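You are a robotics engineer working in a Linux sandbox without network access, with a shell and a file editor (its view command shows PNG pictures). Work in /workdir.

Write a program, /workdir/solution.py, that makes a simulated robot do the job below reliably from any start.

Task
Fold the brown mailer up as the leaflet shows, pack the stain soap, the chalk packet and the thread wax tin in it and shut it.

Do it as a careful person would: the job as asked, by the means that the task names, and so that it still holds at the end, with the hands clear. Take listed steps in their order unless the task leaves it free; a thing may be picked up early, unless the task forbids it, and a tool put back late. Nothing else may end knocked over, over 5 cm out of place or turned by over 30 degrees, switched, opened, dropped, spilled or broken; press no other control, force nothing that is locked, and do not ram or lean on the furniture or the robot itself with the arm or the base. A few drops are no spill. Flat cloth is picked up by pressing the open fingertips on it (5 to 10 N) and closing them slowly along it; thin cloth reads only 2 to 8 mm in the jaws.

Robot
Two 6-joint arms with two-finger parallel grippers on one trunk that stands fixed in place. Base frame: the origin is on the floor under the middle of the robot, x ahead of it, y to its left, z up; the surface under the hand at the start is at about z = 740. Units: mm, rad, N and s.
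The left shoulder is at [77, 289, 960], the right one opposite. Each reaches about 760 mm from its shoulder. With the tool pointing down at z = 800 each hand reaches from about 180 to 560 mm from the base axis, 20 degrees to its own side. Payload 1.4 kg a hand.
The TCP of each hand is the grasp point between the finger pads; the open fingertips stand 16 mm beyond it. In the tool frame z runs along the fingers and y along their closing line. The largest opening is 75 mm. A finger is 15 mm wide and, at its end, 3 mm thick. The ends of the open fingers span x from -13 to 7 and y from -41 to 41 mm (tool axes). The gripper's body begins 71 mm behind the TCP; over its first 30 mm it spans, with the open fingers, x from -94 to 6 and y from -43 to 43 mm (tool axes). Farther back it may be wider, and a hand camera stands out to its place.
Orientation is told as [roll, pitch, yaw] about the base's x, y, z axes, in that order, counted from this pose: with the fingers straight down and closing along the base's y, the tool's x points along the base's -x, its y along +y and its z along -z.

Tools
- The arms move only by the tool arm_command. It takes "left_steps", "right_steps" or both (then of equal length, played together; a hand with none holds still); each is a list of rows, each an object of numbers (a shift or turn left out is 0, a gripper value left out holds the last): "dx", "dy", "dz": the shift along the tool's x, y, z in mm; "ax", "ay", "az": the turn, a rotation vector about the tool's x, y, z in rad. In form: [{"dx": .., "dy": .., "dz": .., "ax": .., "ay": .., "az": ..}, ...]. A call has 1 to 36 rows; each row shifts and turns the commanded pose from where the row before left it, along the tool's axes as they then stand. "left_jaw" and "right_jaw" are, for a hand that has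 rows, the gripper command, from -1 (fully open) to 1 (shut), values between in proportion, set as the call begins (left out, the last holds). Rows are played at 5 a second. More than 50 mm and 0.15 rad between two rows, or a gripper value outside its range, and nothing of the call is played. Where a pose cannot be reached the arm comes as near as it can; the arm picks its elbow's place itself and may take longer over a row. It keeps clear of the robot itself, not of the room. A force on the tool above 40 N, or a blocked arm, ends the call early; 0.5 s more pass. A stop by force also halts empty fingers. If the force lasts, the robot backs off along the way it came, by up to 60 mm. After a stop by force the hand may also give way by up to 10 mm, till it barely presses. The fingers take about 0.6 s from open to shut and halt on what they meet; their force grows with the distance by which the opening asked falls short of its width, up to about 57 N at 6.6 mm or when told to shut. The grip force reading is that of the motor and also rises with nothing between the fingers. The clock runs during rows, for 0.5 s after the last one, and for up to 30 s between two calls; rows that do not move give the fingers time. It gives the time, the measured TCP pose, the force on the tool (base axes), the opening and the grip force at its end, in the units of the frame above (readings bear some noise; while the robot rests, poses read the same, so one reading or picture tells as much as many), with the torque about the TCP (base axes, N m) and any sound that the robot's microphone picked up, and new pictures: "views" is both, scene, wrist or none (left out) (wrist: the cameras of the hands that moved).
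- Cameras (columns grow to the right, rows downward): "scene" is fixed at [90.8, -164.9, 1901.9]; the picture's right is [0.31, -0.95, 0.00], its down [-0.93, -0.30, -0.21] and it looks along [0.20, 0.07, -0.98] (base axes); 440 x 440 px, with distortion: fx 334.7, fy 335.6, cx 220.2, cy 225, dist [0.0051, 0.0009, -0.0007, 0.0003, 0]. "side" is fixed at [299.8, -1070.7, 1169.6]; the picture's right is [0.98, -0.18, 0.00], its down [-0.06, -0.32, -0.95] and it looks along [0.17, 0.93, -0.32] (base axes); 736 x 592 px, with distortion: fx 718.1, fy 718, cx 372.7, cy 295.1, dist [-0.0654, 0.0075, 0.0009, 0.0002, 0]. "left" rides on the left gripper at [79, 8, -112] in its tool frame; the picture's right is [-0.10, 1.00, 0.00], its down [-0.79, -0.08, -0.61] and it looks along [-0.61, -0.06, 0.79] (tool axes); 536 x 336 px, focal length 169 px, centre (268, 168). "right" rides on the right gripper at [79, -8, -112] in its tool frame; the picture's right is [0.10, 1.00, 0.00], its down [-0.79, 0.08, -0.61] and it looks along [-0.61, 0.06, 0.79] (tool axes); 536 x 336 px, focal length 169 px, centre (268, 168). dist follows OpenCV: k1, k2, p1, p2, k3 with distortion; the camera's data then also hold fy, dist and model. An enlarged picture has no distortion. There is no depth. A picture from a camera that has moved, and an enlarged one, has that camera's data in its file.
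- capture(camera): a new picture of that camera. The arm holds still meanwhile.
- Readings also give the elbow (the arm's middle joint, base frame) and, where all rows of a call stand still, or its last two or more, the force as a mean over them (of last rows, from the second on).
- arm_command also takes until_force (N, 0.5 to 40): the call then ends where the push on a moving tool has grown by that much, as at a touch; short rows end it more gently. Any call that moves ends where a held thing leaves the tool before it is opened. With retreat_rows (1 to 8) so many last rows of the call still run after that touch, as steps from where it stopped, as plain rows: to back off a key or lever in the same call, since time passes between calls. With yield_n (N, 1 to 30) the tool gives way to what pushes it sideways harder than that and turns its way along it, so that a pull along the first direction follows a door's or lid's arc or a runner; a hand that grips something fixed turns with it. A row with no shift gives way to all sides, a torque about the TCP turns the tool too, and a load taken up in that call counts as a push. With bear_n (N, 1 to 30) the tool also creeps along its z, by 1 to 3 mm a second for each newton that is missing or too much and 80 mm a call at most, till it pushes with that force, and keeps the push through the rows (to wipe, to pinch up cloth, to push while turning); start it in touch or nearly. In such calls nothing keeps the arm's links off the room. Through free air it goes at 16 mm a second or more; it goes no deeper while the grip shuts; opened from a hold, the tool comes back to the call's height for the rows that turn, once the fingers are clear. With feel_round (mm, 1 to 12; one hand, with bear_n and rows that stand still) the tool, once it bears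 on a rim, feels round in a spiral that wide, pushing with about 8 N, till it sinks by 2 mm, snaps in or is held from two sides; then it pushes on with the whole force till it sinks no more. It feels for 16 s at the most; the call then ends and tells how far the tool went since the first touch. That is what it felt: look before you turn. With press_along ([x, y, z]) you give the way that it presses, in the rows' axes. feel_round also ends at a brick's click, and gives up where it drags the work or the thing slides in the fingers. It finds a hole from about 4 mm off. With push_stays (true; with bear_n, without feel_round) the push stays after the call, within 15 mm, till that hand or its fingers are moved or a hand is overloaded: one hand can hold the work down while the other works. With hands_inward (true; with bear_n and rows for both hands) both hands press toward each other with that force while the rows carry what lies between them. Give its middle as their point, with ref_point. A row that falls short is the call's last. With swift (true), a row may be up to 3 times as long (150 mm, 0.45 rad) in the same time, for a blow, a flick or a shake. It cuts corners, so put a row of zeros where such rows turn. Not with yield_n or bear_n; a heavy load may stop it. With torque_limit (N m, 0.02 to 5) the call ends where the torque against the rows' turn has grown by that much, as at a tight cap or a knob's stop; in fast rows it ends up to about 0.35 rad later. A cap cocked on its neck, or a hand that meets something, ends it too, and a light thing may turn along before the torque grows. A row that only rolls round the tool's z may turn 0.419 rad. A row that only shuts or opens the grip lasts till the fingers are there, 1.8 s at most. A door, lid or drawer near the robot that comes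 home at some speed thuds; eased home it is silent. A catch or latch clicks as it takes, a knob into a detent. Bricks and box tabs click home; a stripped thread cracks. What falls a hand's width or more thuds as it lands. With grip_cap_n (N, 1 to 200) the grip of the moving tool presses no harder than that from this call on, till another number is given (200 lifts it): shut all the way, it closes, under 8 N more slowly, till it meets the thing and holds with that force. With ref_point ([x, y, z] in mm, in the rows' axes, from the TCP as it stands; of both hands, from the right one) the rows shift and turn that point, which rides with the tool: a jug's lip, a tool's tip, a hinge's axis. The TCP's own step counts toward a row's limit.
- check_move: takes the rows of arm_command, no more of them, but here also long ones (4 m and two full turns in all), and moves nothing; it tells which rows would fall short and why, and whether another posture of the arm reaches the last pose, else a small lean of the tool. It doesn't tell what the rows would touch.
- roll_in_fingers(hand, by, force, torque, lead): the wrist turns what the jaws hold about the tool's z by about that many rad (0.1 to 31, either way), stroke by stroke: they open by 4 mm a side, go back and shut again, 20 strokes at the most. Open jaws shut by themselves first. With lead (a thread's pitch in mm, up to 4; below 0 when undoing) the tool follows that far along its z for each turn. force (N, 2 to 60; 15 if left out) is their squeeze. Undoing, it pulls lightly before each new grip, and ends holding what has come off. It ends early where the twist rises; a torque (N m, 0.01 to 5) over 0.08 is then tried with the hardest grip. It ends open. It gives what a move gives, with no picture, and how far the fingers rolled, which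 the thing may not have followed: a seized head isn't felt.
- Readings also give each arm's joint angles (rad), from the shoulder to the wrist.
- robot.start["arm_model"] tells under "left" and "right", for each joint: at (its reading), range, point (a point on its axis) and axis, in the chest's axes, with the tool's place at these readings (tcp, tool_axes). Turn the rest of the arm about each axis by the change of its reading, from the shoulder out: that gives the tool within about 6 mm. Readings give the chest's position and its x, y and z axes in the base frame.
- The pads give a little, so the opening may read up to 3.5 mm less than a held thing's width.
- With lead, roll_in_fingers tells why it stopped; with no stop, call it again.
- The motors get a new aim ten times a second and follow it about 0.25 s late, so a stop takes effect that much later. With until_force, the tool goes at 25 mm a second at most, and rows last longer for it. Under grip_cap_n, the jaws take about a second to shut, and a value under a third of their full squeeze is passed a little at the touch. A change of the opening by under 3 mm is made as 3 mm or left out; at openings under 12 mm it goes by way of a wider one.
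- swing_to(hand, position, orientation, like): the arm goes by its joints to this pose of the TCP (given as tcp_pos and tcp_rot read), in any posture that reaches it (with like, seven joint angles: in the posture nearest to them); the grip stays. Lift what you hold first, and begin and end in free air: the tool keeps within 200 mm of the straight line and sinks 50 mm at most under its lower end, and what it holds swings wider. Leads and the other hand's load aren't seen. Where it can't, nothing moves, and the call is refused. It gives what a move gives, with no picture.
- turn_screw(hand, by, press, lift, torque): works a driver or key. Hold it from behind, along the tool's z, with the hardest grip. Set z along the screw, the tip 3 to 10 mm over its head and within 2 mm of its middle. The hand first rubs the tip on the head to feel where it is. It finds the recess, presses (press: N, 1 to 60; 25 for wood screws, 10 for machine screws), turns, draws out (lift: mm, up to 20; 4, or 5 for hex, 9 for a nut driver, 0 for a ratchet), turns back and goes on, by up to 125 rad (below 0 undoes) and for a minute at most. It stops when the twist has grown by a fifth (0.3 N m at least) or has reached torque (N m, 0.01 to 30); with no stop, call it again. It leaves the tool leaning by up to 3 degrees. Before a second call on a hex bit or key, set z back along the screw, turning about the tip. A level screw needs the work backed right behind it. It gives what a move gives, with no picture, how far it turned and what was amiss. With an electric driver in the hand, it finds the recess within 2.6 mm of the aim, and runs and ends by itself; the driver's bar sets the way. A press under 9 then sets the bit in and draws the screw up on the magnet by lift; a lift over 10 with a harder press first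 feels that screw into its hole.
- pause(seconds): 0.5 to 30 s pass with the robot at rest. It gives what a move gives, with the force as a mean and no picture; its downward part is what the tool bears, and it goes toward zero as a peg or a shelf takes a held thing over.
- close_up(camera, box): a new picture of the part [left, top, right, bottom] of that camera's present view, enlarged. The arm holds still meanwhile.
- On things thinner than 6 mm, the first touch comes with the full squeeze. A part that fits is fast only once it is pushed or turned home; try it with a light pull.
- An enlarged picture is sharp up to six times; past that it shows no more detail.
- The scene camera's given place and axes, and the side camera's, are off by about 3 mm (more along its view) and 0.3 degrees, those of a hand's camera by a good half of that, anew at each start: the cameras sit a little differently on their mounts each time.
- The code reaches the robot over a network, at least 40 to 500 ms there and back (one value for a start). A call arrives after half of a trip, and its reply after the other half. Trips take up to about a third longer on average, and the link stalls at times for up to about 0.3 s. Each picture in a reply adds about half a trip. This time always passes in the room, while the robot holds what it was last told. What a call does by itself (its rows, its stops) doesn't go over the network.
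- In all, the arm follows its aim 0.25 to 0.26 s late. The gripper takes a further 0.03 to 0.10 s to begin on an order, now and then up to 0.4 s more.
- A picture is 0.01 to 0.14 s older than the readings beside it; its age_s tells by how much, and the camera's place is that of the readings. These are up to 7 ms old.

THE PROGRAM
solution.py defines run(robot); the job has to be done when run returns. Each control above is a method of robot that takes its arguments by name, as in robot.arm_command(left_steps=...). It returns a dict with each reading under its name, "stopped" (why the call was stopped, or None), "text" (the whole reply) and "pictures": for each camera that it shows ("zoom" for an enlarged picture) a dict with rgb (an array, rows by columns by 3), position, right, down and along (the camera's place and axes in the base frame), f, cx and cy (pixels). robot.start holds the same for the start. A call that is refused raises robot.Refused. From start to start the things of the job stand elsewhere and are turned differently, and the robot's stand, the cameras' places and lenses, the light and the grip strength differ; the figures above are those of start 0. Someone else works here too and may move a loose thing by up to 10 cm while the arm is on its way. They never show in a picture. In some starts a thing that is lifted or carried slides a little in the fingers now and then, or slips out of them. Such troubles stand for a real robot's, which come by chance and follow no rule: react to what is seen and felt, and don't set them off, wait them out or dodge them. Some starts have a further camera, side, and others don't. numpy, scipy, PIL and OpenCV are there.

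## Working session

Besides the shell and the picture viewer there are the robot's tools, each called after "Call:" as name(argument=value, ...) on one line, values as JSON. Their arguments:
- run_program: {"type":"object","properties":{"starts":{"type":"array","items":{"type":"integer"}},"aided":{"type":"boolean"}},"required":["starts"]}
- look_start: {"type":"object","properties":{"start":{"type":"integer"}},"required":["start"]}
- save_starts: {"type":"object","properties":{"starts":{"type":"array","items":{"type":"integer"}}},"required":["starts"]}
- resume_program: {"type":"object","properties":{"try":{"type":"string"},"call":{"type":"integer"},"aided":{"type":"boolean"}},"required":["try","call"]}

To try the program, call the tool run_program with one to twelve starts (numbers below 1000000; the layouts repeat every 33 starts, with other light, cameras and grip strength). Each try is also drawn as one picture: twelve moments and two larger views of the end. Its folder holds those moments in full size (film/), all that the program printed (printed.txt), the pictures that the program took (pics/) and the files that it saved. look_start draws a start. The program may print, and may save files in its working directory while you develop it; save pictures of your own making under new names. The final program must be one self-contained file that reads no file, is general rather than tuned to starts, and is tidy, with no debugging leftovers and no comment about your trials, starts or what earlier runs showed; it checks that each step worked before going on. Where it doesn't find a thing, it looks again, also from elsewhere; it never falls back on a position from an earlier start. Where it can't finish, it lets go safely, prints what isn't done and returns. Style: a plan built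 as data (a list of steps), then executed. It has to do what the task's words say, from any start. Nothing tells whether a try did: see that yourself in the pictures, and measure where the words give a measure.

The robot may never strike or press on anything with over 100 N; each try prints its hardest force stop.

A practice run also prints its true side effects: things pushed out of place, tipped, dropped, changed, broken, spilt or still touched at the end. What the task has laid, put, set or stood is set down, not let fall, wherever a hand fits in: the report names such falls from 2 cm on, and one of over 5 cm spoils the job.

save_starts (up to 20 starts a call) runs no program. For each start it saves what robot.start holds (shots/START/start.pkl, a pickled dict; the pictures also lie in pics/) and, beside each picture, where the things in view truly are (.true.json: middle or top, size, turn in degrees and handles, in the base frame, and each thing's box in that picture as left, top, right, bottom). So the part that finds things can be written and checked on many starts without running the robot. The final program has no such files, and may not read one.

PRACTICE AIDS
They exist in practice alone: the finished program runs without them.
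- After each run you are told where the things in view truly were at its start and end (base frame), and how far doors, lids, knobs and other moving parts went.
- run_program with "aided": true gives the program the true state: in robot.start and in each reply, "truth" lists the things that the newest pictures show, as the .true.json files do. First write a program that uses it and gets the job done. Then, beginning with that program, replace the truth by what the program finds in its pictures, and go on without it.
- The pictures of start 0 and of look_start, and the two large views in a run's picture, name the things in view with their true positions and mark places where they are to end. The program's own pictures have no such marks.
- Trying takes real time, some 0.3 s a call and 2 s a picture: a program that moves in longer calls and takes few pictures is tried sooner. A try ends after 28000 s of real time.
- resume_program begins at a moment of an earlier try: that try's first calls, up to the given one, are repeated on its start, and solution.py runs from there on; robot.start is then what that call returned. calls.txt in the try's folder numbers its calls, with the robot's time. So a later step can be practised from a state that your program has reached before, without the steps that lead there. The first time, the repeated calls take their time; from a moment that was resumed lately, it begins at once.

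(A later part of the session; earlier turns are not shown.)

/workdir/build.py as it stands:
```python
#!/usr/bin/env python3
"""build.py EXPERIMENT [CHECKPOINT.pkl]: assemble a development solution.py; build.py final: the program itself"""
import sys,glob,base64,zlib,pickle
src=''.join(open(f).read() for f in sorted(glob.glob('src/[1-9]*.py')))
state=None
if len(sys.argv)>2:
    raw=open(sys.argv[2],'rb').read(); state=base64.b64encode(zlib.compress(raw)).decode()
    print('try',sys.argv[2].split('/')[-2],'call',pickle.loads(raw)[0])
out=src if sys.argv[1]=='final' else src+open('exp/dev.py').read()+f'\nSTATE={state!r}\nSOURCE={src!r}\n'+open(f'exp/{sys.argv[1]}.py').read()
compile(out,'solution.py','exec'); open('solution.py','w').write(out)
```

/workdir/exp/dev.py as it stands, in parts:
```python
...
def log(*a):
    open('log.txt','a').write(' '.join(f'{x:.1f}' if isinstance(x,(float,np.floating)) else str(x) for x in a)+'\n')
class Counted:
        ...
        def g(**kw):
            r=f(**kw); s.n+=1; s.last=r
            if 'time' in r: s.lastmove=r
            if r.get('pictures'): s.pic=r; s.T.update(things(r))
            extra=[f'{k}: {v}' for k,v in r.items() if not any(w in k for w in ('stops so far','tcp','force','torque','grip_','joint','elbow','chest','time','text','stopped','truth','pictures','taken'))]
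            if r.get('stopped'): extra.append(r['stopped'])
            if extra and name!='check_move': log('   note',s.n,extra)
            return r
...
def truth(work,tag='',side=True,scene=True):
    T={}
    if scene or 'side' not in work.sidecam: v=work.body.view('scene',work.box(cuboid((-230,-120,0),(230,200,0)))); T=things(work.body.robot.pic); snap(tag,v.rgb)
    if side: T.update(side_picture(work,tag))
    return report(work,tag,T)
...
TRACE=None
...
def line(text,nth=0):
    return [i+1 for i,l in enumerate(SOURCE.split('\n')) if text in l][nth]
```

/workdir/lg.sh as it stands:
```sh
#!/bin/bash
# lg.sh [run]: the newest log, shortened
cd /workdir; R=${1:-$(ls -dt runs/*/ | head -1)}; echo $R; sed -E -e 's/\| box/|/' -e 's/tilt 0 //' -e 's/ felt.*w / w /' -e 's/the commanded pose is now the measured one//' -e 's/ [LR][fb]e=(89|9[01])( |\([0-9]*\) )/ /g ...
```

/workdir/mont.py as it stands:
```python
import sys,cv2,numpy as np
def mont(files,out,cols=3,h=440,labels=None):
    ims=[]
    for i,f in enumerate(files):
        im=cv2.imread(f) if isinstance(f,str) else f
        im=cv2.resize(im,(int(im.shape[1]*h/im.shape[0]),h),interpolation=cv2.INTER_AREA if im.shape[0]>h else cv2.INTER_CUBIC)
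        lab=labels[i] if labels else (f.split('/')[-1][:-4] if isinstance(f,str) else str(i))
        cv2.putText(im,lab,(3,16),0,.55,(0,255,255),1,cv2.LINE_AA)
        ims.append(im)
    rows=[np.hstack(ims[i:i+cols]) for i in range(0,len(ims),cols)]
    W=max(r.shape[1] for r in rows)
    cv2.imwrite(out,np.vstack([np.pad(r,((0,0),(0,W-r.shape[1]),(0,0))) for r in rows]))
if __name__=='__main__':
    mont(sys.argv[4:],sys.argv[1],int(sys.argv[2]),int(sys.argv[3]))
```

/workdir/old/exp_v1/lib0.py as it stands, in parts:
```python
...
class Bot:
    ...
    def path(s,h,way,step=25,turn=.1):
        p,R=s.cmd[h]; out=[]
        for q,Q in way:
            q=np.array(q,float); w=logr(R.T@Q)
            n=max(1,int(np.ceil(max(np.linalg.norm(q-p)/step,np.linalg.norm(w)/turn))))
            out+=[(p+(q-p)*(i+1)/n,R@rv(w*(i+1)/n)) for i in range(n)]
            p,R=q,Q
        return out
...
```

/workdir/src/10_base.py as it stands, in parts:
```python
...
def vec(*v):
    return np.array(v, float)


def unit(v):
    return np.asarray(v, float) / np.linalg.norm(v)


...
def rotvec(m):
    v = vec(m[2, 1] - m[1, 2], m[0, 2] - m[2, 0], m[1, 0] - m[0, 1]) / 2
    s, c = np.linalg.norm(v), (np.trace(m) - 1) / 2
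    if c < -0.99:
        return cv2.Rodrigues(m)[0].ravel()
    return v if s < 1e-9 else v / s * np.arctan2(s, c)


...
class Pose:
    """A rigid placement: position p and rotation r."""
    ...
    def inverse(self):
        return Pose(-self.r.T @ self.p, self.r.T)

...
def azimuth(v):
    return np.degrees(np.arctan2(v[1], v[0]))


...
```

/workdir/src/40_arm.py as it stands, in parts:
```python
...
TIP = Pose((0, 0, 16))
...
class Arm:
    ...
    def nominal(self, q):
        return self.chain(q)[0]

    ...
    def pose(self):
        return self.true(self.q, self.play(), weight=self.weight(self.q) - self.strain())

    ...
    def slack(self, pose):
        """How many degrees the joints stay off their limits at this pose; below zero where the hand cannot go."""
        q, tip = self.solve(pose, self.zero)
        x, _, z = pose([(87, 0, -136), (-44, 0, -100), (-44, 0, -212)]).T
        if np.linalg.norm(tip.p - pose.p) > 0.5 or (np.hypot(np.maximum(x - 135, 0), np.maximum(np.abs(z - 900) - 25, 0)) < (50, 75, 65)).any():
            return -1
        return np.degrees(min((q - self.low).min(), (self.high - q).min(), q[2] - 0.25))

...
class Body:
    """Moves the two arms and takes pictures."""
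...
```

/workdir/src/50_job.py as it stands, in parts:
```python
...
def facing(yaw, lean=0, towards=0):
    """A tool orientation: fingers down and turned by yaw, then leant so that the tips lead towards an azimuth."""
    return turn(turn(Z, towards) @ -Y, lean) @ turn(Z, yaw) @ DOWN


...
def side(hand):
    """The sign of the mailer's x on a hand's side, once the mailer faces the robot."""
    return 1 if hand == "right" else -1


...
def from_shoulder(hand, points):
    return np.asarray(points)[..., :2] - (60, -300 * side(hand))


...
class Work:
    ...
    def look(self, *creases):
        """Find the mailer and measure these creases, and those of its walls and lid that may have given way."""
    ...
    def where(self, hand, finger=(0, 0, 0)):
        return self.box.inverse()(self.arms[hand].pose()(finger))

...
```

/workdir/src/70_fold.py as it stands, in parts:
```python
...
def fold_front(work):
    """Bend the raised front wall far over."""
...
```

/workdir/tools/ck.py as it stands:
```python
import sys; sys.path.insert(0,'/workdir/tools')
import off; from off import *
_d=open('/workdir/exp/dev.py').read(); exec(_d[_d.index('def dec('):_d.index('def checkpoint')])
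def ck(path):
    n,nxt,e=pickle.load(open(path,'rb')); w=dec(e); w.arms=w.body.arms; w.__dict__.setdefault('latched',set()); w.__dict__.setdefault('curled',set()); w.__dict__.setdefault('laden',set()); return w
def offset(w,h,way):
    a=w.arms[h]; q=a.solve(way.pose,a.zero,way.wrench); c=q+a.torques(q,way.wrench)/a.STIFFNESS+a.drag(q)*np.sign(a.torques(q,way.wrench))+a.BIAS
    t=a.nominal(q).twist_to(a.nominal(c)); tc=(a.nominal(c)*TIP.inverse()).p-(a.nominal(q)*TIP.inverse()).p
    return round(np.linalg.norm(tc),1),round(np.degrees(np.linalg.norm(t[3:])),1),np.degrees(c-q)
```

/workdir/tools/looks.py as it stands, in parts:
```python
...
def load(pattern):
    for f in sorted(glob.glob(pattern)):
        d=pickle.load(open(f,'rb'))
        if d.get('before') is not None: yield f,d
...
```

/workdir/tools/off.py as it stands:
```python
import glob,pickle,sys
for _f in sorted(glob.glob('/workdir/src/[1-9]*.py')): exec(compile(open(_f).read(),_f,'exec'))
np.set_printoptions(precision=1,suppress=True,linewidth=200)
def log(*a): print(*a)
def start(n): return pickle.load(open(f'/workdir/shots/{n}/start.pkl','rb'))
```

```bash
cd /workdir && python3 mont.py v/a.png 4 380 runs/101_start6/s01[2-9]*.jpg
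```

```text
(no output)
```

View /workdir/v/a.png

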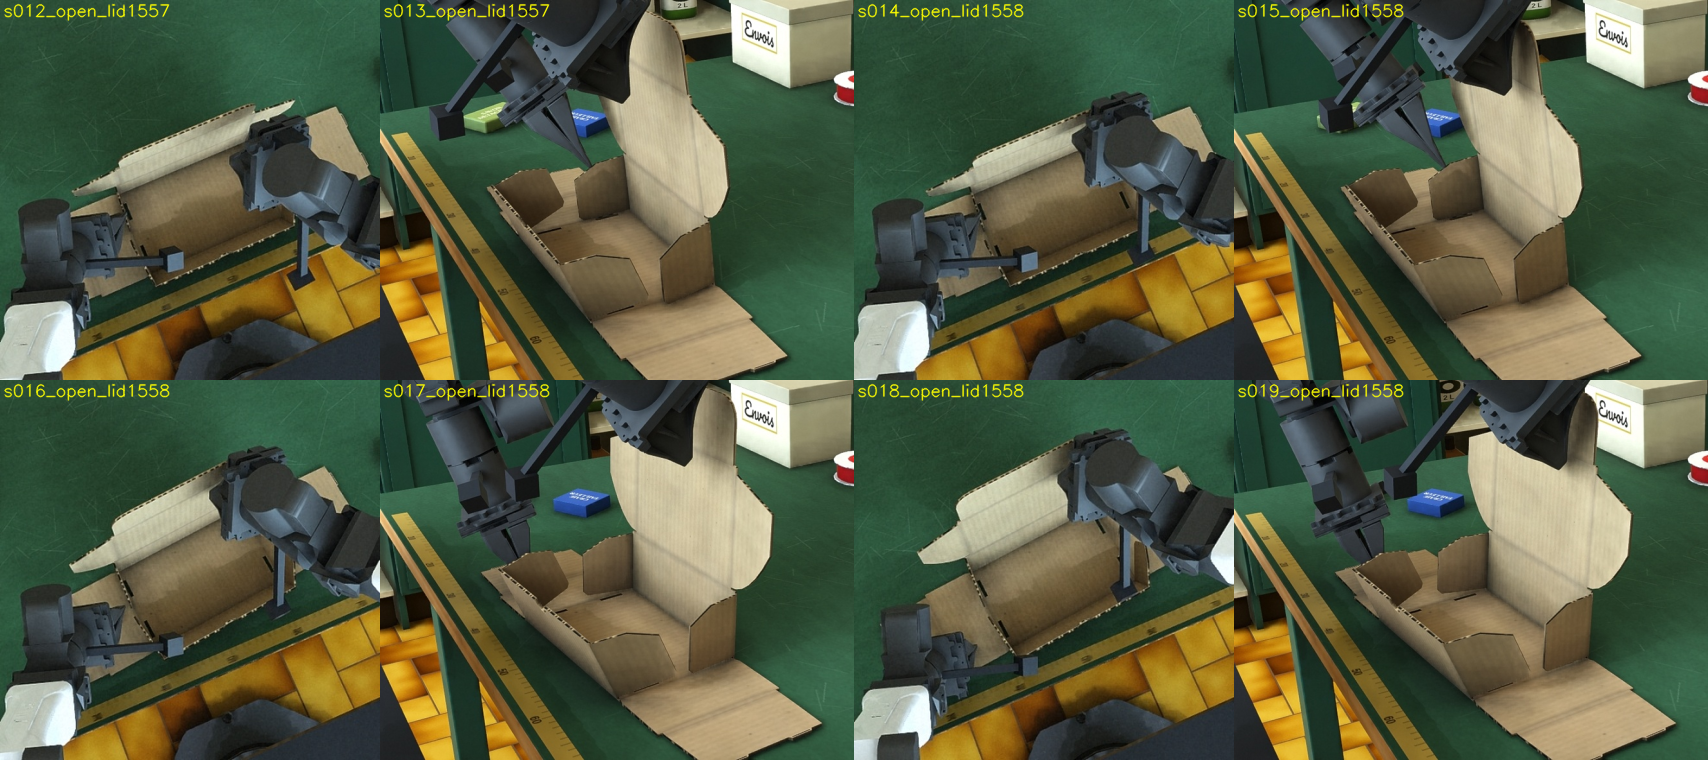

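```bash
cd /workdir && cat > exp/t1.py <<'E'
def experiment(work,nxt):
    global TRACE,STOP
    STOP=True
    _move=Body.move
    def move(self,ways,*a,**k):
        if sys._getframe(1).f_code.co_name=='fold_front' and len(ways.get('right',[]))>9:
            for i,w in enumerate(ways['right']):
                _move(self,{'right':[w]},*a,**k); where(work,'right',tag='aim %s'%work.box.inverse()(w.pose.p))
                if i<7 or i%3==0: truth(work,f'ff{i}',scene=False)
        else: _move(self,ways,*a,**k)
    Body.move=move
    fold_front(work); work.look('front')
E
python3 build.py t1 runs/100_start1/ck_fold_front.pkl
```

```text
try 100_start1 call 267
```

Call:
resume_program(try="100_start1", call=267, aided=true)

```text
start 1: the program ran to its end; ended at 578 s after 31 calls; force stops 1, the hardest at 40 N; side effects: none; picture: runs/102_start1/film.png
truly, at the start (base frame, mm): brown mailer middle [360.0, -90.0, 741.0], turned 161.0 degrees; stain soap middle [240.0, 327.0, 749.0], turned -109.0 degrees; brown mailer inside top [359.0, -94.0, 743.0], turned 161.0 degrees; chalk packet middle [497.0, 311.0, 748.0], turned 46.0 degrees; thread wax tin middle [214.0, -458.0, 748.0], turned 87.0 degrees; brown mailer back wall middle [329.0, -181.0, 741.0], turned to -0.0 degrees (shut 90.0, open 0.0); brown mailer lid middle [299.0, -270.0, 741.0], turned to -0.0 degrees (shut 90.0, open 0.0); brown mailer left back ear middle [450.0, -221.0, 741.0], turned to 0.0 degrees (shut 90.0, open 0.0); brown mailer left lid wing middle [410.0, -309.0, 741.0], turned to 0.0 degrees (shut 90.0, open 0.0); brown mailer right back ear middle [209.0, -138.0, 741.0], turned to 0.0 degrees (shut 90.0, open 0.0); brown mailer left outer wall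 middle [491.0, -134.0, 741.0], turned to 0.0 degrees (shut 90.0, open 0.0); brown mailer right front ear middle [270.0, 41.0, 741.0], turned to -0.0 degrees (shut 90.0, open 0.0); brown mailer right lid wing middle [187.0, -233.0, 741.0], turned to 0.0 degrees (shut 90.0, open 0.0); brown mailer right outer wall middle [230.0, -45.0, 741.0], turned to 0.0 degrees (shut 90.0, open 0.0); brown mailer left wall top middle [527.0, -147.0, 741.0], turned to 0.0 degrees (shut 90.0, open 0.0); brown mailer front wall middle [391.0, 1.0, 741.0], turned to 0.0 degrees (shut 90.0, open 0.0)
truly, at the end (base frame, mm): brown mailer middle [405.0, 30.0, 741.0], turned -32.0 degrees; stain soap middle [377.0, 436.0, 749.0], turned -157.0 degrees; brown mailer inside top [407.0, 34.0, 743.0], turned -32.0 degrees; chalk packet middle [494.0, 425.0, 748.0], turned 17.0 degrees; thread wax tin middle [297.0, -541.0, 748.0], turned 117.0 degrees; brown mailer left lid wing middle [382.0, 216.0, 840.0], turned to 0.3 degrees (shut 90.0, open 0.0); brown mailer tuck flap middle [513.0, 203.0, 909.0], turned to 0.4 degrees (shut 90.0, open 0.0); brown mailer left back ear middle [341.0, 168.0, 767.0], turned to 1.0 degrees (shut 90.0, open 0.0); brown mailer lid middle [482.0, 153.0, 840.0], turned to -0.1 degrees (shut 90.0, open 0.0); brown mailer left inner wall middle [224.0, 144.0, 742.0], turned to -0.1 degrees (shut 90.0, open 0.0); brown mailer left wall top middle [256.0, 124.0, 742.0], turned to 0.1 degrees (shut 90.0, open 0.0); brown mailer left outer wall middle [288.0, 104.0, 742.0], turned to 0.2 degrees (shut 90.0, open 0.0); brown mailer left front ear middle [256.0, 32.0, 770.0], turned to 0.3 degrees (shut 90.0, open 0.0); brown mailer back wall middle [450.0, 101.0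, 768.0], turned to 49.6 degrees (shut 90.0, open 0.0); brown mailer front wall middle [363.0, -36.0, 771.0], turned to 60.4 degrees (shut 90.0, open 0.0); brown mailer right front ear middle [472.0, -103.0, 770.0], turned to 0.3 degrees (shut 90.0, open 0.0)
truly, parts that move: brown mailer back wall turns from 90 (shut) to 0 (open) degrees: -0 at the start, -0.1 to 106.3 on the way, 49.6 at the end; brown mailer lid turns from 90 (shut) to 0 (open) degrees: -0 at the start, -0.1 to 0.6 on the way, -0.1 at the end; brown mailer left back ear turns from 90 (shut) to 0 (open) degrees: 0 at the start, 0 to 1.1 on the way, 1 at the end; brown mailer left lid wing turns from 90 (shut) to 0 (open) degrees: 0 at the start, 0 to 0.4 on the way, 0.3 at the end; brown mailer right back ear turns from 90 (shut) to 0 (open) degrees: 0 at the start, 0 to 0.5 on the way, 0.4 at the end; brown mailer left outer wall turns from 90 (shut) to 0 (open) degrees: 0 at the start, 0 to 2.5 on the way, 0.2 at the end; brown mailer right front ear turns from 90 (shut) to 0 (open) degrees: -0 at the start, -0 to 0.4 on the way, 0.3 at the end; brown mailer right lid wing turns from 90 (shut) to 0 (open) degrees: 0 at the start, 0 to 0.6 on the way, 0.5 at the end
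```

```bash
cd /workdir; NOITEM=1 ./lg.sh; python3 mont.py v/a.png 5 300 runs/102_start1/s0*ff*.jpg
```

```text
runs/102_start1/
    aim [ 42.  -88.3  50.1] r tip [ 41.3 -99.8  51.5] miss [ -0.7 -11.6   1.4] read [ 3.   3.7 -1.6] w 39.9
[272] ff0: front=58 back=50 Lfe=0 Rfe=0 Rbe=0 | 405 31 -32 err 2.1 -1.1 0.1
    aim [ 42.  -76.6  57.8] r tip [ 42.7 -84.9  59.6] miss [ 0.7 -8.3  1.8] read [ 1.9  3.9 -1.6] w 39.9
[274] ff1: front=58 back=50 Lfe=0 Rfe=0 Rbe=0 | 405 31 -32 err 2.1 -1.1 0.1
    aim [ 42.  -69.5  60.8] r tip [ 44.9 -72.3  64.4] miss [ 2.9 -2.8  3.5] read [ 2.2  4.3 -0.4] w 39.9
[276] ff2: front=63(56) back=50 Lfe=0 Rfe=0 Rbe=0 | 405 31 -32 err 2.1 -1.1 0.1
    aim [ 42.  -60.7  63.2] r tip [ 45.  -62.1  64.6] miss [ 3.  -1.4  1.4] read [2.4 5.8 0.7] w 40.2
[278] ff3: front=73(56) back=50 Lfe=0 Rfe=0 Rbe=0 | 405 31 -32 err 2.1 -1.1 0.1
    aim [ 42.  -51.6  64.1] r tip [ 45.7 -50.3  65.8] miss [3.7 1.2 1.7] read [ 3.4  6.7 -0.8] w 40.2
[280] ff4: front=84(56) back=50 Lfe=0 Rfe=0 Rbe=0 | 405 31 -32 err 2.1 -1.1 0.1
    aim [ 42.  -42.7  64.5] r tip [ 45.6 -42.8  66.4] miss [ 3.6 -0.2  1.9] read [ 2.8  7.5 -2.2] w 40.2
[282] ff5: front=92(56) back=50 Lfe=0 Rfe=0 Rbe=0 | 405 31 -32 err 2.1 -1.1 0.1
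    aim [ 42.  -33.9  63.6] r tip [ 45.9 -37.3  63.5] miss [ 3.9 -3.4 -0.1] read [ 3.1  7.5 -2.1] w 40.2
[284] ff6: front=98(56) back=50 Lfe=0 Rfe=0 Rbe=0 | 405 31 -32 err 2.1 -1.1 0.1
    aim [ 42.  -25.3  61.4] r tip [ 45.  -35.1  56.4] miss [ 3.  -9.7 -5. ] read [ 1.9  8.5 -3.8] w 40.2
    aim [ 42.  -17.3  57.8] r tip [ 44.8 -32.9  49.6] miss [  2.8 -15.6  -8.2] read [ 2.8  8.8 -4.3] w 40.2
    aim [42.  -9.9 53. ] r tip [ 43.6 -35.   38.6] miss [  1.6 -25.1 -14.4] read [ 2.4  8.7 -4.8] w 40.2
[288] ff9: front=107(56) back=50 Lfe=0 Rfe=0 Rbe=0 | 405 31 -32 err 2.1 -1.1 0.1
    aim [42.  -3.4 47. ] r tip [ 42.2 -37.7  31.1] miss [  0.2 -34.3 -16. ] read [ 2.6  8.  -5.9] w 40.2
    aim [42.   2.  40.1] r tip [ 41.3 -45.7  16. ] miss [ -0.7 -47.7 -24.1] read [ 2.6  9.2 -1.6] w 40.2
[298] : front=60 back=50 Lfe=0 Rfe=0 | 405 30 -32 err 2.2 -0.9 0.2
```

View /workdir/v/a.png

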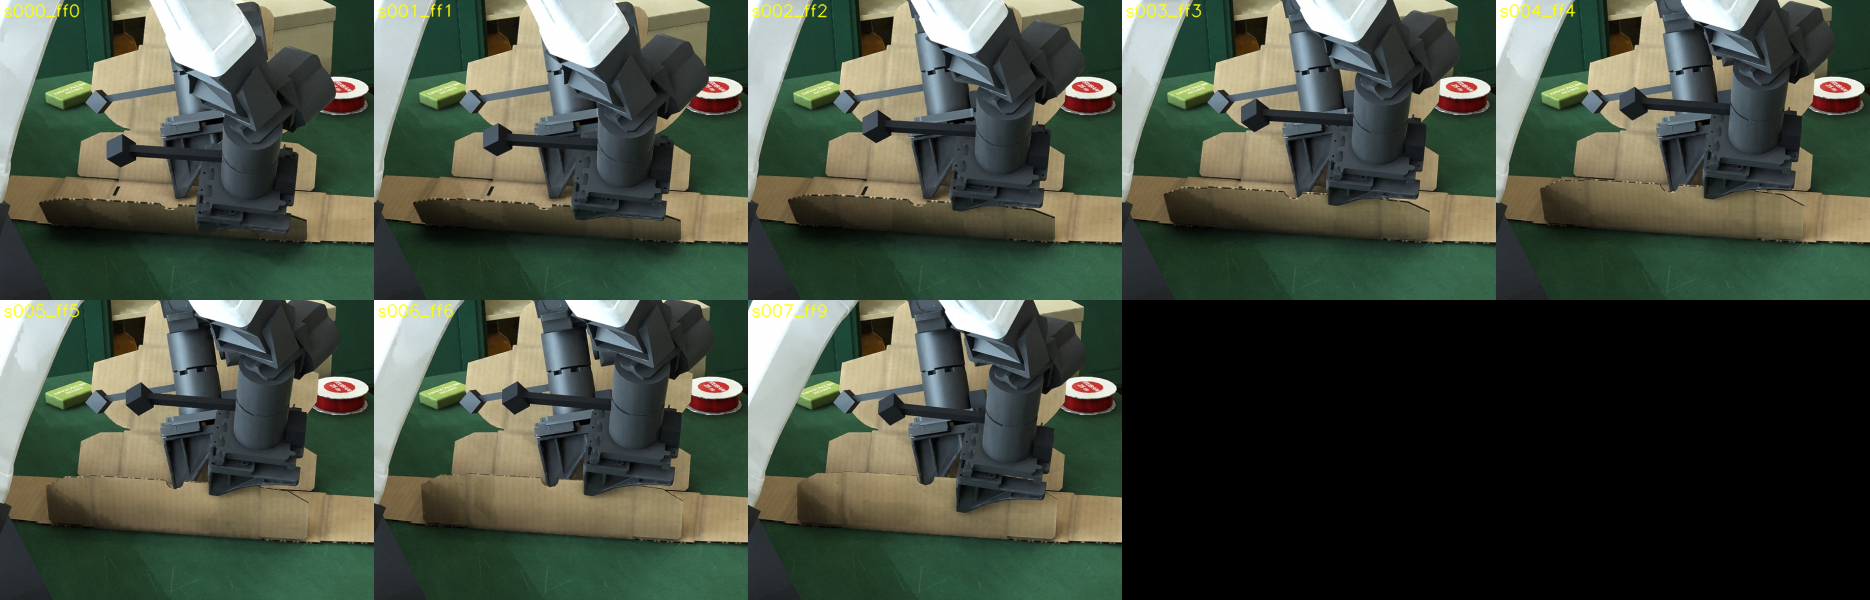

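```bash
cd /workdir && grep -n "natural(" src/*; cat > /tmp/s1.py <<'E'
import sys; sys.path.insert(0,'/workdir/tools')
from ck import *
w=ck('runs/100_start12/ck_slide_blank.pkl'); a=w.arms['right']
print(np.degrees(a.low),np.degrees(a.high),a.points)
for az in (-20,10,40,70):
  print('az',az)
  for d in (200,230,260,300,350,400,440,480,520,560,590):
    p=vec(60+d*np.cos(np.radians(az)),-300+d*np.sin(np.radians(az)),743)
    print(d,p.round(),[round(a.slack(Pose(p+h*Z,facing(az,l,az)))) for h in (0,60) for l in (-10,0,5,10,20,30)])
E
python3 /tmp/s1.py; grep -h "would meet\|out of reach" runs/100_start{1,10}/*.txt | cut -c1-260 | sort | uniq -c | head
```

```text
src/50_job.py:35:def natural(hand, point):
src/50_job.py:309:        return Waypoint(natural(hand, point).shifted(height * Z), force)
[-148.  -88.    2.  -88.    2. -118.] [173. 118. 175.  88. 178. 118.] [[  59.9 -300.   919.1]
 [  78.  -291.5  960. ]
 [ 103.6 -279.6 1222.5]
 [ 330.1 -174.5 1258.7]
 [ 365.1 -158.3 1184.2]
 [ 328.8 -174.8 1149.4]]
az -20
200 [ 248. -368.  743.] [48, -1, -1, -1, -1, -1, 35, -1, -1, -1, -1, -1]
230 [ 276. -379.  743.] [44, 48, -1, -1, -1, 15, 32, 44, -1, -1, -1, -1]
260 [ 304. -389.  743.] [40, 54, 50, 44, 33, 22, 29, 41, 48, 48, -1, -1]
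300 [ 342. -403.  743.] [34, 49, 56, 55, 43, 31, 24, 37, 44, 51, 46, 35]
350 [ 389. -420.  743.] [24, 41, 49, 57, 56, 44, 15, 31, 39, 46, 59, 47]
400 [ 436. -437.  743.] [11, 31, 41, 50, 68, 57, 1, 22, 31, 40, 57, 60]
440 [ 473. -450.  743.] [-1, 21, 32, 42, 61, 69, -1, 11, 22, 32, 51, 69]
480 [ 511. -464.  743.] [-1, -1, 18, 32, 54, 70, -1, -1, 4, 22, 44, 64]
520 [ 549. -478.  743.] [-1, -1, -1, -1, 42, 62, -1, -1, -1, -1, 35, 57]
560 [ 586. -492.  743.] [-1, -1, -1, -1, -1, 45, -1, -1, -1, -1, -1, 41]
590 [ 614. -502.  743.] [-1, -1, -1, -1, -1, 23, -1, -1, -1, -1, -1, 15]
az 10
200 [ 257. -265.  743.] [48, -1, -1, -1, -1, -1, 35, -1, -1, -1, -1, -1]
230 [ 287. -260.  743.] [44, 48, 42, -1, -1, 15, 32, 44, 46, -1, -1, -1]
260 [ 316. -255.  743.] [40, 54, 50, 44, 33, 22, 29, 41, 48, 48, 37, -1]
300 [ 355. -248.  743.] [34, 49, 56, 55, 43, 32, 23, 37, 44, 51, 47, 35]
350 [ 405. -239.  743.] [24, 41, 49, 57, 56, 44, 15, 31, 38, 46, 60, 47]
400 [ 454. -231.  743.] [10, 31, 40, 50, 67, 58, 1, 22, 31, 39, 56, 60]
440 [ 493. -224.  743.] [-1, 20, 32, 42, 61, 69, -1, 10, 22, 32, 51, 69]
480 [ 533. -217.  743.] [-1, -1, 17, 32, 54, 70, -1, -1, -1, 21, 44, 64]
520 [ 572. -210.  743.] [-1, -1, -1, -1, 42, 62, -1, -1, -1, -1, 34, 57]
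560 [ 611. -203.  743.] [-1, -1, -1, -1, -1, 44, -1, -1, -1, -1, -1, 40]
590 [ 641. -198.  743.] [-1, -1, -1, -1, -1, 22, -1, -1, -1, -1, -1, 13]
az 40
200 [ 213. -171.  743.] [-1, -1, -1, -1, -1, -1, -1, -1, -1, -1, -1, -1]
230 [ 236. -152.  743.] [45, -1, -1, -1, -1, -1, 33, -1, -1, -1, -1, -1]
260 [ 259. -133.  743.] [41, 54, -1, -1, -1, 21, 29, 42, -1, -1, -1, -1]
300 [ 290. -107.  743.] [34, 49, 57, 54, 42, 30, 24, 38, 45, 52, 45, -1]
350 [328. -75. 743.] [25, 42, 50, 58, 55, 43, 16, 31, 39, 47, 58, 46]
400 [366. -43. 743.] [12, 32, 41, 50, 68, 56, 3, 23, 32, 40, 57, 59]
440 [397. -17. 743.] [-1, 22, 33, 43, 62, 68, -1, 12, 23, 33, 52, 70]
480 [428.   9. 743.] [-1, -1, 20, 33, 55, 71, -1, -1, 8, 23, 45, 65]
520 [458.  34. 743.] [-1, -1, -1, -1, 45, 64, -1, -1, -1, -1, 36, 58]
560 [489.  60. 743.] [-1, -1, -1, -1, 7, 47, -1, -1, -1, -1, -1, 43]
590 [512.  79. 743.] [-1, -1, -1, -1, -1, 27, -1, -1, -1, -1, -1, 20]
az 70
200 [ 128. -112.  743.] [-1, -1, -1, -1, -1, -1, -1, -1, -1, -1, -1, -1]
230 [139. -84. 743.] [-1, -1, -1, -1, -1, -1, -1, -1, -1, -1, -1, -1]
260 [149. -56. 743.] [-1, -1, -1, -1, -1, -1, -1, -1, -1, -1, -1, -1]
300 [163. -18. 743.] [-1, -1, -1, -1, -1, -1, -1, -1, -1, -1, -1, -1]
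350 [180.  29. 743.] [-1, -1, -1, -1, -1, -1, -1, -1, -1, -1, -1, -1]
400 [197.  76. 743.] [-1, -1, -1, -1, -1, -1, -1, -1, -1, -1, -1, -1]
440 [210. 113. 743.] [-1, -1, -1, -1, -1, -1, -1, -1, -1, -1, -1, -1]
480 [224. 151. 743.] [-1, 6, 24, 36, 57, 74, -1, -1, 14, 26, -1, -1]
520 [238. 189. 743.] [-1, -1, -1, 16, 48, 67, -1, -1, -1, -1, 39, 60]
560 [252. 226. 743.] [-1, -1, -1, -1, 23, 52, -1, -1, -1, -1, 13, 49]
590 [262. 254. 743.] [-1, -1, -1, -1, -1, 35, -1, -1, -1, -1, -1, 30]
      1    note 103 ["right hand out of reach, approached as far as the arm can: row 9 (row 9: the arm would meet the robot's body; short by 7.0 mm and 0.017 rad)"]
      1    note 104 ["right hand out of reach, approached as far as the arm can: row 1 (row 1: the arm would meet the robot's body; short by 9.0 mm and 0.0 rad)"]
      1    note 111 ["right hand out of reach, approached as far as the arm can: row 9 (row 9: the arm would meet the robot's body; short by 6.0 mm and 0.017 rad)"]
      1    note 119 ["right hand out of reach, approached as far as the arm can: row 1 (row 1: the arm would meet the robot's body; short by 7.0 mm and 0.0 rad)"]
      1    note 180 ["left hand out of reach, approached as far as the arm can: row 15 (row 15: the arm would meet the robot's body; short by 8.0 mm and 0.017 rad)"]
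      1    note 59 ["right hand out of reach, approached as far as the arm can: row 1 (row 1: the arm would meet the robot's body; short by 9.0 mm and 0.0 rad)"]
      1    note 71 ["right hand out of reach, approached as far as the arm can: row 9 (row 9: the arm would meet the robot's body; short by 5.0 mm and 0.017 rad)"]
      1    note 74 ["right hand out of reach, approached as far as the arm can: row 1 (row 1: the arm would meet the robot's body; short by 9.0 mm and 0.0 rad)"]
      1    note 79 ["right hand out of reach, approached as far as the arm can: row 9 (row 9: the arm would meet the robot's body; short by 8.0 mm and 0.017 rad)"]
      1    note 87 ["right hand out of reach, approached as far as the arm can: row 9 (row 9: the arm would meet the robot's body; short by 7.0 mm and 0.017 rad)"]
```

```bash
cd /workdir && cat > exp/t1.py <<'E'
def experiment(work,nxt):
    rng=np.random.default_rng(0); out=[]
    for k in range(420):
        h='right' if k%4 else 'left'; arm=work.arms[h]; s=side(h)
        y=-s*rng.uniform(-60,560); z=rng.choice([743,750,770,790,820,860,900,960]); x0=400
        out_=azimuth(from_shoulder(h,vec(260,y,0)))
        yaw=out_+rng.uniform(-70,70); lean=rng.uniform(-15,42); to=yaw+rng.choice([0,0,rng.uniform(-90,90)])
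        r=facing(yaw,lean,to)
        poses=[arm.nominal(arm.q)*TIP.inverse()]+[Pose(p,r)*TIP.inverse() for p in ((x0,y*0.9,900),(x0,y*.9,z),(120,y,z))]
        rows=[dict(zip(("dx","dy","dz","ax","ay","az"),np.r_[(a.inverse()*b).p,rotvec((a.inverse()*b).r)].tolist())) for a,b in zip(poses,poses[1:])]
        try: t=work.body.robot.check_move(**{h+'_steps':rows})['text']
        except Exception as e: t=str(e)
        out.append((h,[(p.p,p.r) for p in poses],t))
        if k<6: log(t[:600])
    pickle.dump(out,open('probe.pkl','wb'))
E
python3 build.py t1
```

```text
(no output)
```

Call:
run_program(starts=[1], aided=true)

```text
start 1: the program ran to its end; ended at 42 s after 420 calls; force stops 0; side effects: none; picture: runs/103_start1/film.png
truly, at the start (base frame, mm): brown mailer middle [360.0, -90.0, 741.0], turned 161.0 degrees; stain soap middle [240.0, 327.0, 749.0], turned -109.0 degrees; brown mailer inside top [359.0, -94.0, 743.0], turned 161.0 degrees; chalk packet middle [497.0, 311.0, 748.0], turned 46.0 degrees; thread wax tin middle [214.0, -458.0, 748.0], turned 87.0 degrees; brown mailer back wall middle [329.0, -181.0, 741.0], turned to -0.0 degrees (shut 90.0, open 0.0); brown mailer lid middle [299.0, -270.0, 741.0], turned to -0.0 degrees (shut 90.0, open 0.0); brown mailer left back ear middle [450.0, -221.0, 741.0], turned to 0.0 degrees (shut 90.0, open 0.0); brown mailer left lid wing middle [410.0, -309.0, 741.0], turned to 0.0 degrees (shut 90.0, open 0.0); brown mailer right back ear middle [209.0, -138.0, 741.0], turned to 0.0 degrees (shut 90.0, open 0.0); brown mailer left outer wall middle [491.0, -134.0, 741.0], turned to 0.0 degrees (shut 90.0, open 0.0); brown mailer right front ear middle [270.0, 41.0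, 741.0], turned to -0.0 degrees (shut 90.0, open 0.0); brown mailer right lid wing middle [187.0, -233.0, 741.0], turned to 0.0 degrees (shut 90.0, open 0.0); brown mailer right outer wall middle [230.0, -45.0, 741.0], turned to 0.0 degrees (shut 90.0, open 0.0); brown mailer left wall top middle [527.0, -147.0, 741.0], turned to 0.0 degrees (shut 90.0, open 0.0); brown mailer front wall middle [391.0, 1.0, 741.0], turned to 0.0 degrees (shut 90.0, open 0.0)
truly, at the end (base frame, mm): brown mailer middle [360.0, -90.0, 741.0], turned 161.0 degrees; stain soap middle [240.0, 327.0, 749.0], turned -109.0 degrees; brown mailer inside top [359.0, -94.0, 743.0], turned 161.0 degrees; chalk packet middle [497.0, 311.0, 748.0], turned 46.0 degrees; thread wax tin middle [214.0, -458.0, 748.0], turned 87.0 degrees; brown mailer back wall middle [329.0, -181.0, 741.0], turned to -0.0 degrees (shut 90.0, open 0.0); brown mailer lid middle [299.0, -270.0, 741.0], turned to -0.0 degrees (shut 90.0, open 0.0); brown mailer left back ear middle [450.0, -221.0, 741.0], turned to 0.0 degrees (shut 90.0, open 0.0); brown mailer left lid wing middle [410.0, -309.0, 741.0], turned to 0.0 degrees (shut 90.0, open 0.0); brown mailer right back ear middle [209.0, -138.0, 741.0], turned to 0.0 degrees (shut 90.0, open 0.0); brown mailer left outer wall middle [491.0, -134.0, 741.0], turned to 0.0 degrees (shut 90.0, open 0.0); brown mailer right front ear middle [270.0, 41.0, 741.0], turned to -0.0 degrees (shut 90.0, open 0.0); brown mailer right lid wing middle [187.0, -233.0, 741.0], turned to 0.0 degrees (shut 90.0, open 0.0); brown mailer right outer wall middle [230.0, -45.0, 741.0], turned to 0.0 degrees (shut 90.0, open 0.0); brown mailer left wall top middle [527.0, -147.0,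 741.0], turned to 0.0 degrees (shut 90.0, open 0.0); brown mailer front wall middle [391.0, 1.0, 741.0], turned to 0.0 degrees (shut 90.0, open 0.0)
truly, parts that move: brown mailer back wall turns from 90 (shut) to 0 (open) degrees: -0 at the start, -0 to -0 on the way, -0 at the end; brown mailer lid turns from 90 (shut) to 0 (open) degrees: -0 at the start, -0 to -0 on the way, -0 at the end; brown mailer left back ear turns from 90 (shut) to 0 (open) degrees: 0 at the start, 0 to 0 on the way, 0 at the end; brown mailer left lid wing turns from 90 (shut) to 0 (open) degrees: 0 at the start, 0 to 0 on the way, 0 at the end; brown mailer right back ear turns from 90 (shut) to 0 (open) degrees: 0 at the start, 0 to 0 on the way, 0 at the end; brown mailer left outer wall turns from 90 (shut) to 0 (open) degrees: 0 at the start, 0 to 0 on the way, 0 at the end; brown mailer right front ear turns from 90 (shut) to 0 (open) degrees: -0 at the start, -0 to -0 on the way, -0 at the end; brown mailer right lid wing turns from 90 (shut) to 0 (open) degrees: 0 at the start, 0 to 0 on the way, 0 at the end
```

```bash
cd /workdir; cut -c1-500 runs/103_start1/log.txt; python3 - <<'E'
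import pickle,re,collections
o=pickle.load(open('/workdir/runs/103_start1/probe.pkl','rb'))
c=collections.Counter(tuple((a,re.sub(r'[\d.]+','N',b)) for a,b in re.findall(r'row (\d): ([^;)]*)',t)) for h,p,t in o)
for k,v in c.most_common(12): print(v,k)
E
```

```text
left hand would fall short: row 3 (row 3: the arm would meet the robot's body; short by 84.0 mm and 0.0 rad; no clear posture reaches the last pose from here)
every row is in reach
right hand would fall short: row 3 (row 3: the arm would meet the robot's body; short by 55.0 mm and 0.0 rad; no clear posture reaches the last pose from here; it does with the tool turned by [0.122, 0.227, -0.035] rad about the base axes)
right hand would fall short: row 1, 3 (row 1: the arm would meet the other arm; short by 3.0 mm and 0.017 rad; no clear posture reaches the last pose from here)
left hand would fall short: row 3 (row 3: the arm would meet the robot's body; short by 163.0 mm and 0.0 rad; no clear posture reaches the last pose from here)
right hand would fall short: row 3 (row 3: the arm would meet the robot's body; short by 91.0 mm and 0.0 rad; no clear posture reaches the last pose from here)
259 (('3', "the arm would meet the robot's body"),)
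69 ()
39 (('1', 'the arm would meet the other arm'),)
26 (('1', 'joint N at its end (N is at the shoulder'),)
16 (('3', 'the arm would meet the other arm'),)
4 (('2', 'the arm would meet the other arm'),)
4 (('2', 'joint N at its end (N is at the shoulder'),)
2 (('3', 'joint N at its end (N is at the shoulder'),)
1 (('3', 'joint N, N at its end (N is at the shoulder'),)
```

```bash
cd /workdir && cat > /tmp/s2.py <<'E'
import sys; sys.path.insert(0,'/workdir/tools')
from ck import *
import matplotlib; matplotlib.use('Agg'); import matplotlib.pyplot as plt
E
python3 -c "import matplotlib; print('mpl')"; cat > /tmp/s2.py <<'E'
import sys; sys.path.insert(0,'/workdir/tools')
from ck import *
o=pickle.load(open('/workdir/runs/103_start1/probe.pkl','rb'))
D=[];free=[]
for h,p,t in o:
    a,b=Pose(*p[2]),Pose(*p[3]); m=re.search(r"\(row 3: the arm would meet the robot's body; short by ([\d.]+)",t)
    if m: D.append((h,Pose(b.p+unit(a.p-b.p)*float(m[1]),b.r)*TIP))
    elif 'every row' in t: free.append((h,b*TIP))
print(len(D),len(free))
rows=[]
for h,p in D:
    s=-side(h); cam=p((79,8*s,-128)); rows.append(np.r_[cam[0],cam[1]*s,cam[2],p.p[0],p.p[2],p((-44,0,-100))[[0,2]],p((-44,0,-212))[[0,2]]])
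rows=np.array(rows); 
img=np.full((700,1400,3),255,np.uint8)
for r in rows:
    c=(0,0,255) if r[1]<150 else (0,160,0) if r[1]<330 else (255,0,0)
    cv2.circle(img,(int(r[0]*2),int(700-(r[2]-780)*2)),3,c,-1)
    c=(0,0,255) if r[2]<860 else (0,160,0) if r[2]<960 else (255,0,0)
    cv2.circle(img,(int(700+r[0]*2),int(620-r[1])),3,c,-1)
for x in range(0,350,50):
    for o_ in (0,700): cv2.line(img,(o_+2*x,0),(o_+2*x,700),(200,200,200)); cv2.putText(img,str(x),(o_+2*x,12),0,.4,(0,0,0))
for z in range(800,1150,50): cv2.putText(img,str(z),(0,700-(z-780)*2),0,.4,(0,0,0))
for y in range(0,600,100): cv2.putText(img,str(y),(700,620-y),0,.4,(0,0,0))
cv2.imwrite('/workdir/v/a.png',img); pickle.dump([[(h,p.p,p.r) for h,p in L] for L in (D,free)],open('/tmp/beam.pkl','wb'))
E
python3 /tmp/s2.py
```

```text
259 69Traceback (most recent call last):
  File "<string>", line 1, in <module>
    import matplotlib; print('mpl')
    ^^^^^^^^^^^^^^^^^
ModuleNotFoundError: No module named 'matplotlib'
```

View /workdir/v/a.png

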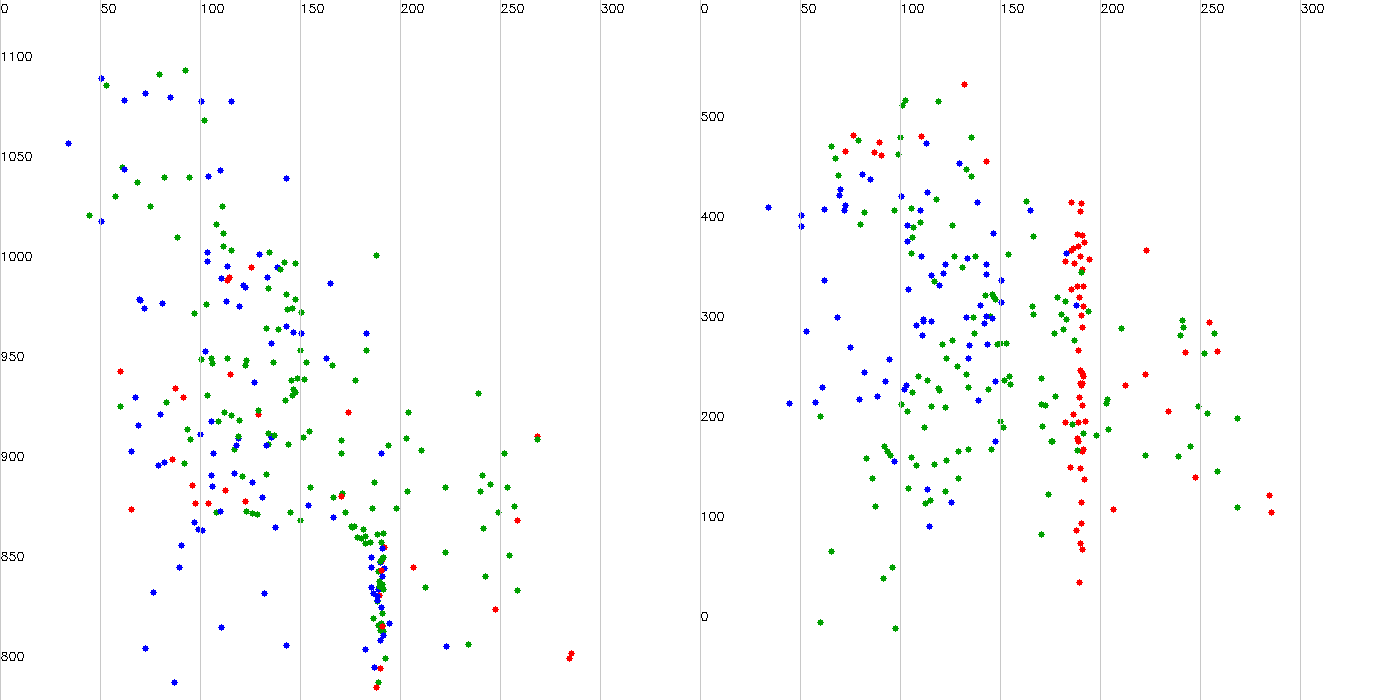

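```bash
cd /workdir && cat > /tmp/s3.py <<'E'
import sys; sys.path.insert(0,'/workdir/tools')
from ck import *
D,free=pickle.load(open('/tmp/beam.pkl','rb'))
def pts(L):
    return np.array([Pose(p,r)([(79,-8*side(h),-128),(-44,0,-105),(-44,0,-212),(0,0,-30)])*(1,-side(h),1) for h,p,r in L])
P,F=pts(D),pts(free)
def gap(v,P):
    r=v[:4]; bx,by,z0,z1,sx,sr,sz=v[4:]
    beam=np.linalg.norm(np.maximum(np.stack([P[...,0]-bx,np.abs(P[...,1])-by,np.maximum(z0-P[...,2],P[...,2]-z1)],-1),0),axis=-1)
    sh=np.linalg.norm(np.stack([P[...,0]-sx,P[...,1]-300,np.maximum(P[...,2]-sz,0)],-1),axis=-1)-sr
    return (np.minimum(beam,sh)-r).min(1)
v0=vec(32,60,50,25,158,400,700,840,60,55,980)
f=least_squares(lambda v:np.r_[gap(v,P),np.minimum(gap(v,F),0),(v-v0)*.05],v0,loss='soft_l1',f_scale=3)
print(f.x.round()); g=gap(f.x,P); print(np.percentile(g,[1,5,25,50,75,90,95,99,100]).round(1)); low=np.array([p[2]<830 for h,p,r in D]); print(np.percentile(g[low],[1,5,25,50,75,90,95,99,100]).round(1),low.sum()); print(np.sort(gap(f.x,F))[:6])
for i in np.argsort(-g)[:12]: print(g[i].round(),P[i].round().tolist())
E
python3 /tmp/s3.py
```

```text
[ -1.  42.  31.   4. 192. 441. 700. 886.  76.  77. 964.]
[-22.5 -15.8  -4.4   0.8   3.   11.6  14.5  19.6  21.2]
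[-24.4 -14.9  -4.4   0.8   0.8   9.6  13.1  14.7  20.8] 182
[-1.2  0.8  0.8  0.8  2.3  7.1]
21.0 [[85.0, 441.0, 1081.0], [168.0, 348.0, 1068.0], [162.0, 354.0, 1175.0], [141.0, 374.0, 990.0]]
21.0 [[68.0, 461.0, 931.0], [191.0, 485.0, 931.0], [172.0, 480.0, 1036.0], [163.0, 477.0, 849.0]]
20.0 [[58.0, 218.0, 1032.0], [179.0, 216.0, 1001.0], [186.0, 227.0, 1107.0], [131.0, 205.0, 930.0]]
19.0 [[101.0, 423.0, 1079.0], [182.0, 328.0, 1069.0], [174.0, 336.0, 1175.0], [157.0, 354.0, 990.0]]
19.0 [[45.0, 216.0, 1022.0], [169.0, 209.0, 1008.0], [162.0, 209.0, 1114.0], [130.0, 209.0, 930.0]]
19.0 [[73.0, 414.0, 1083.0], [179.0, 350.0, 1067.0], [173.0, 353.0, 1174.0], [144.0, 368.0, 990.0]]
19.0 [[51.0, 405.0, 1091.0], [165.0, 360.0, 1063.0], [164.0, 346.0, 1169.0], [124.0, 384.0, 990.0]]
18.0 [[114.0, 428.0, 997.0], [198.0, 337.0, 1013.0], [174.0, 360.0, 1115.0], [185.0, 349.0, 929.0]]
17.0 [[165.0, 410.0, 988.0], [202.0, 292.0, 1014.0], [187.0, 330.0, 1113.0], [197.0, 304.0, 928.0]]
16.0 [[51.0, 394.0, 1019.0], [175.0, 379.0, 1009.0], [164.0, 382.0, 1115.0], [139.0, 379.0, 930.0]]
16.0 [[119.0, 519.0, 911.0], [231.0, 484.0, 865.0], [250.0, 479.0, 970.0], [175.0, 497.0, 799.0]]
16.0 [[34.0, 413.0, 1058.0], [151.0, 369.0, 1073.0], [120.0, 379.0, 1175.0], [132.0, 375.0, 989.0]]
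```

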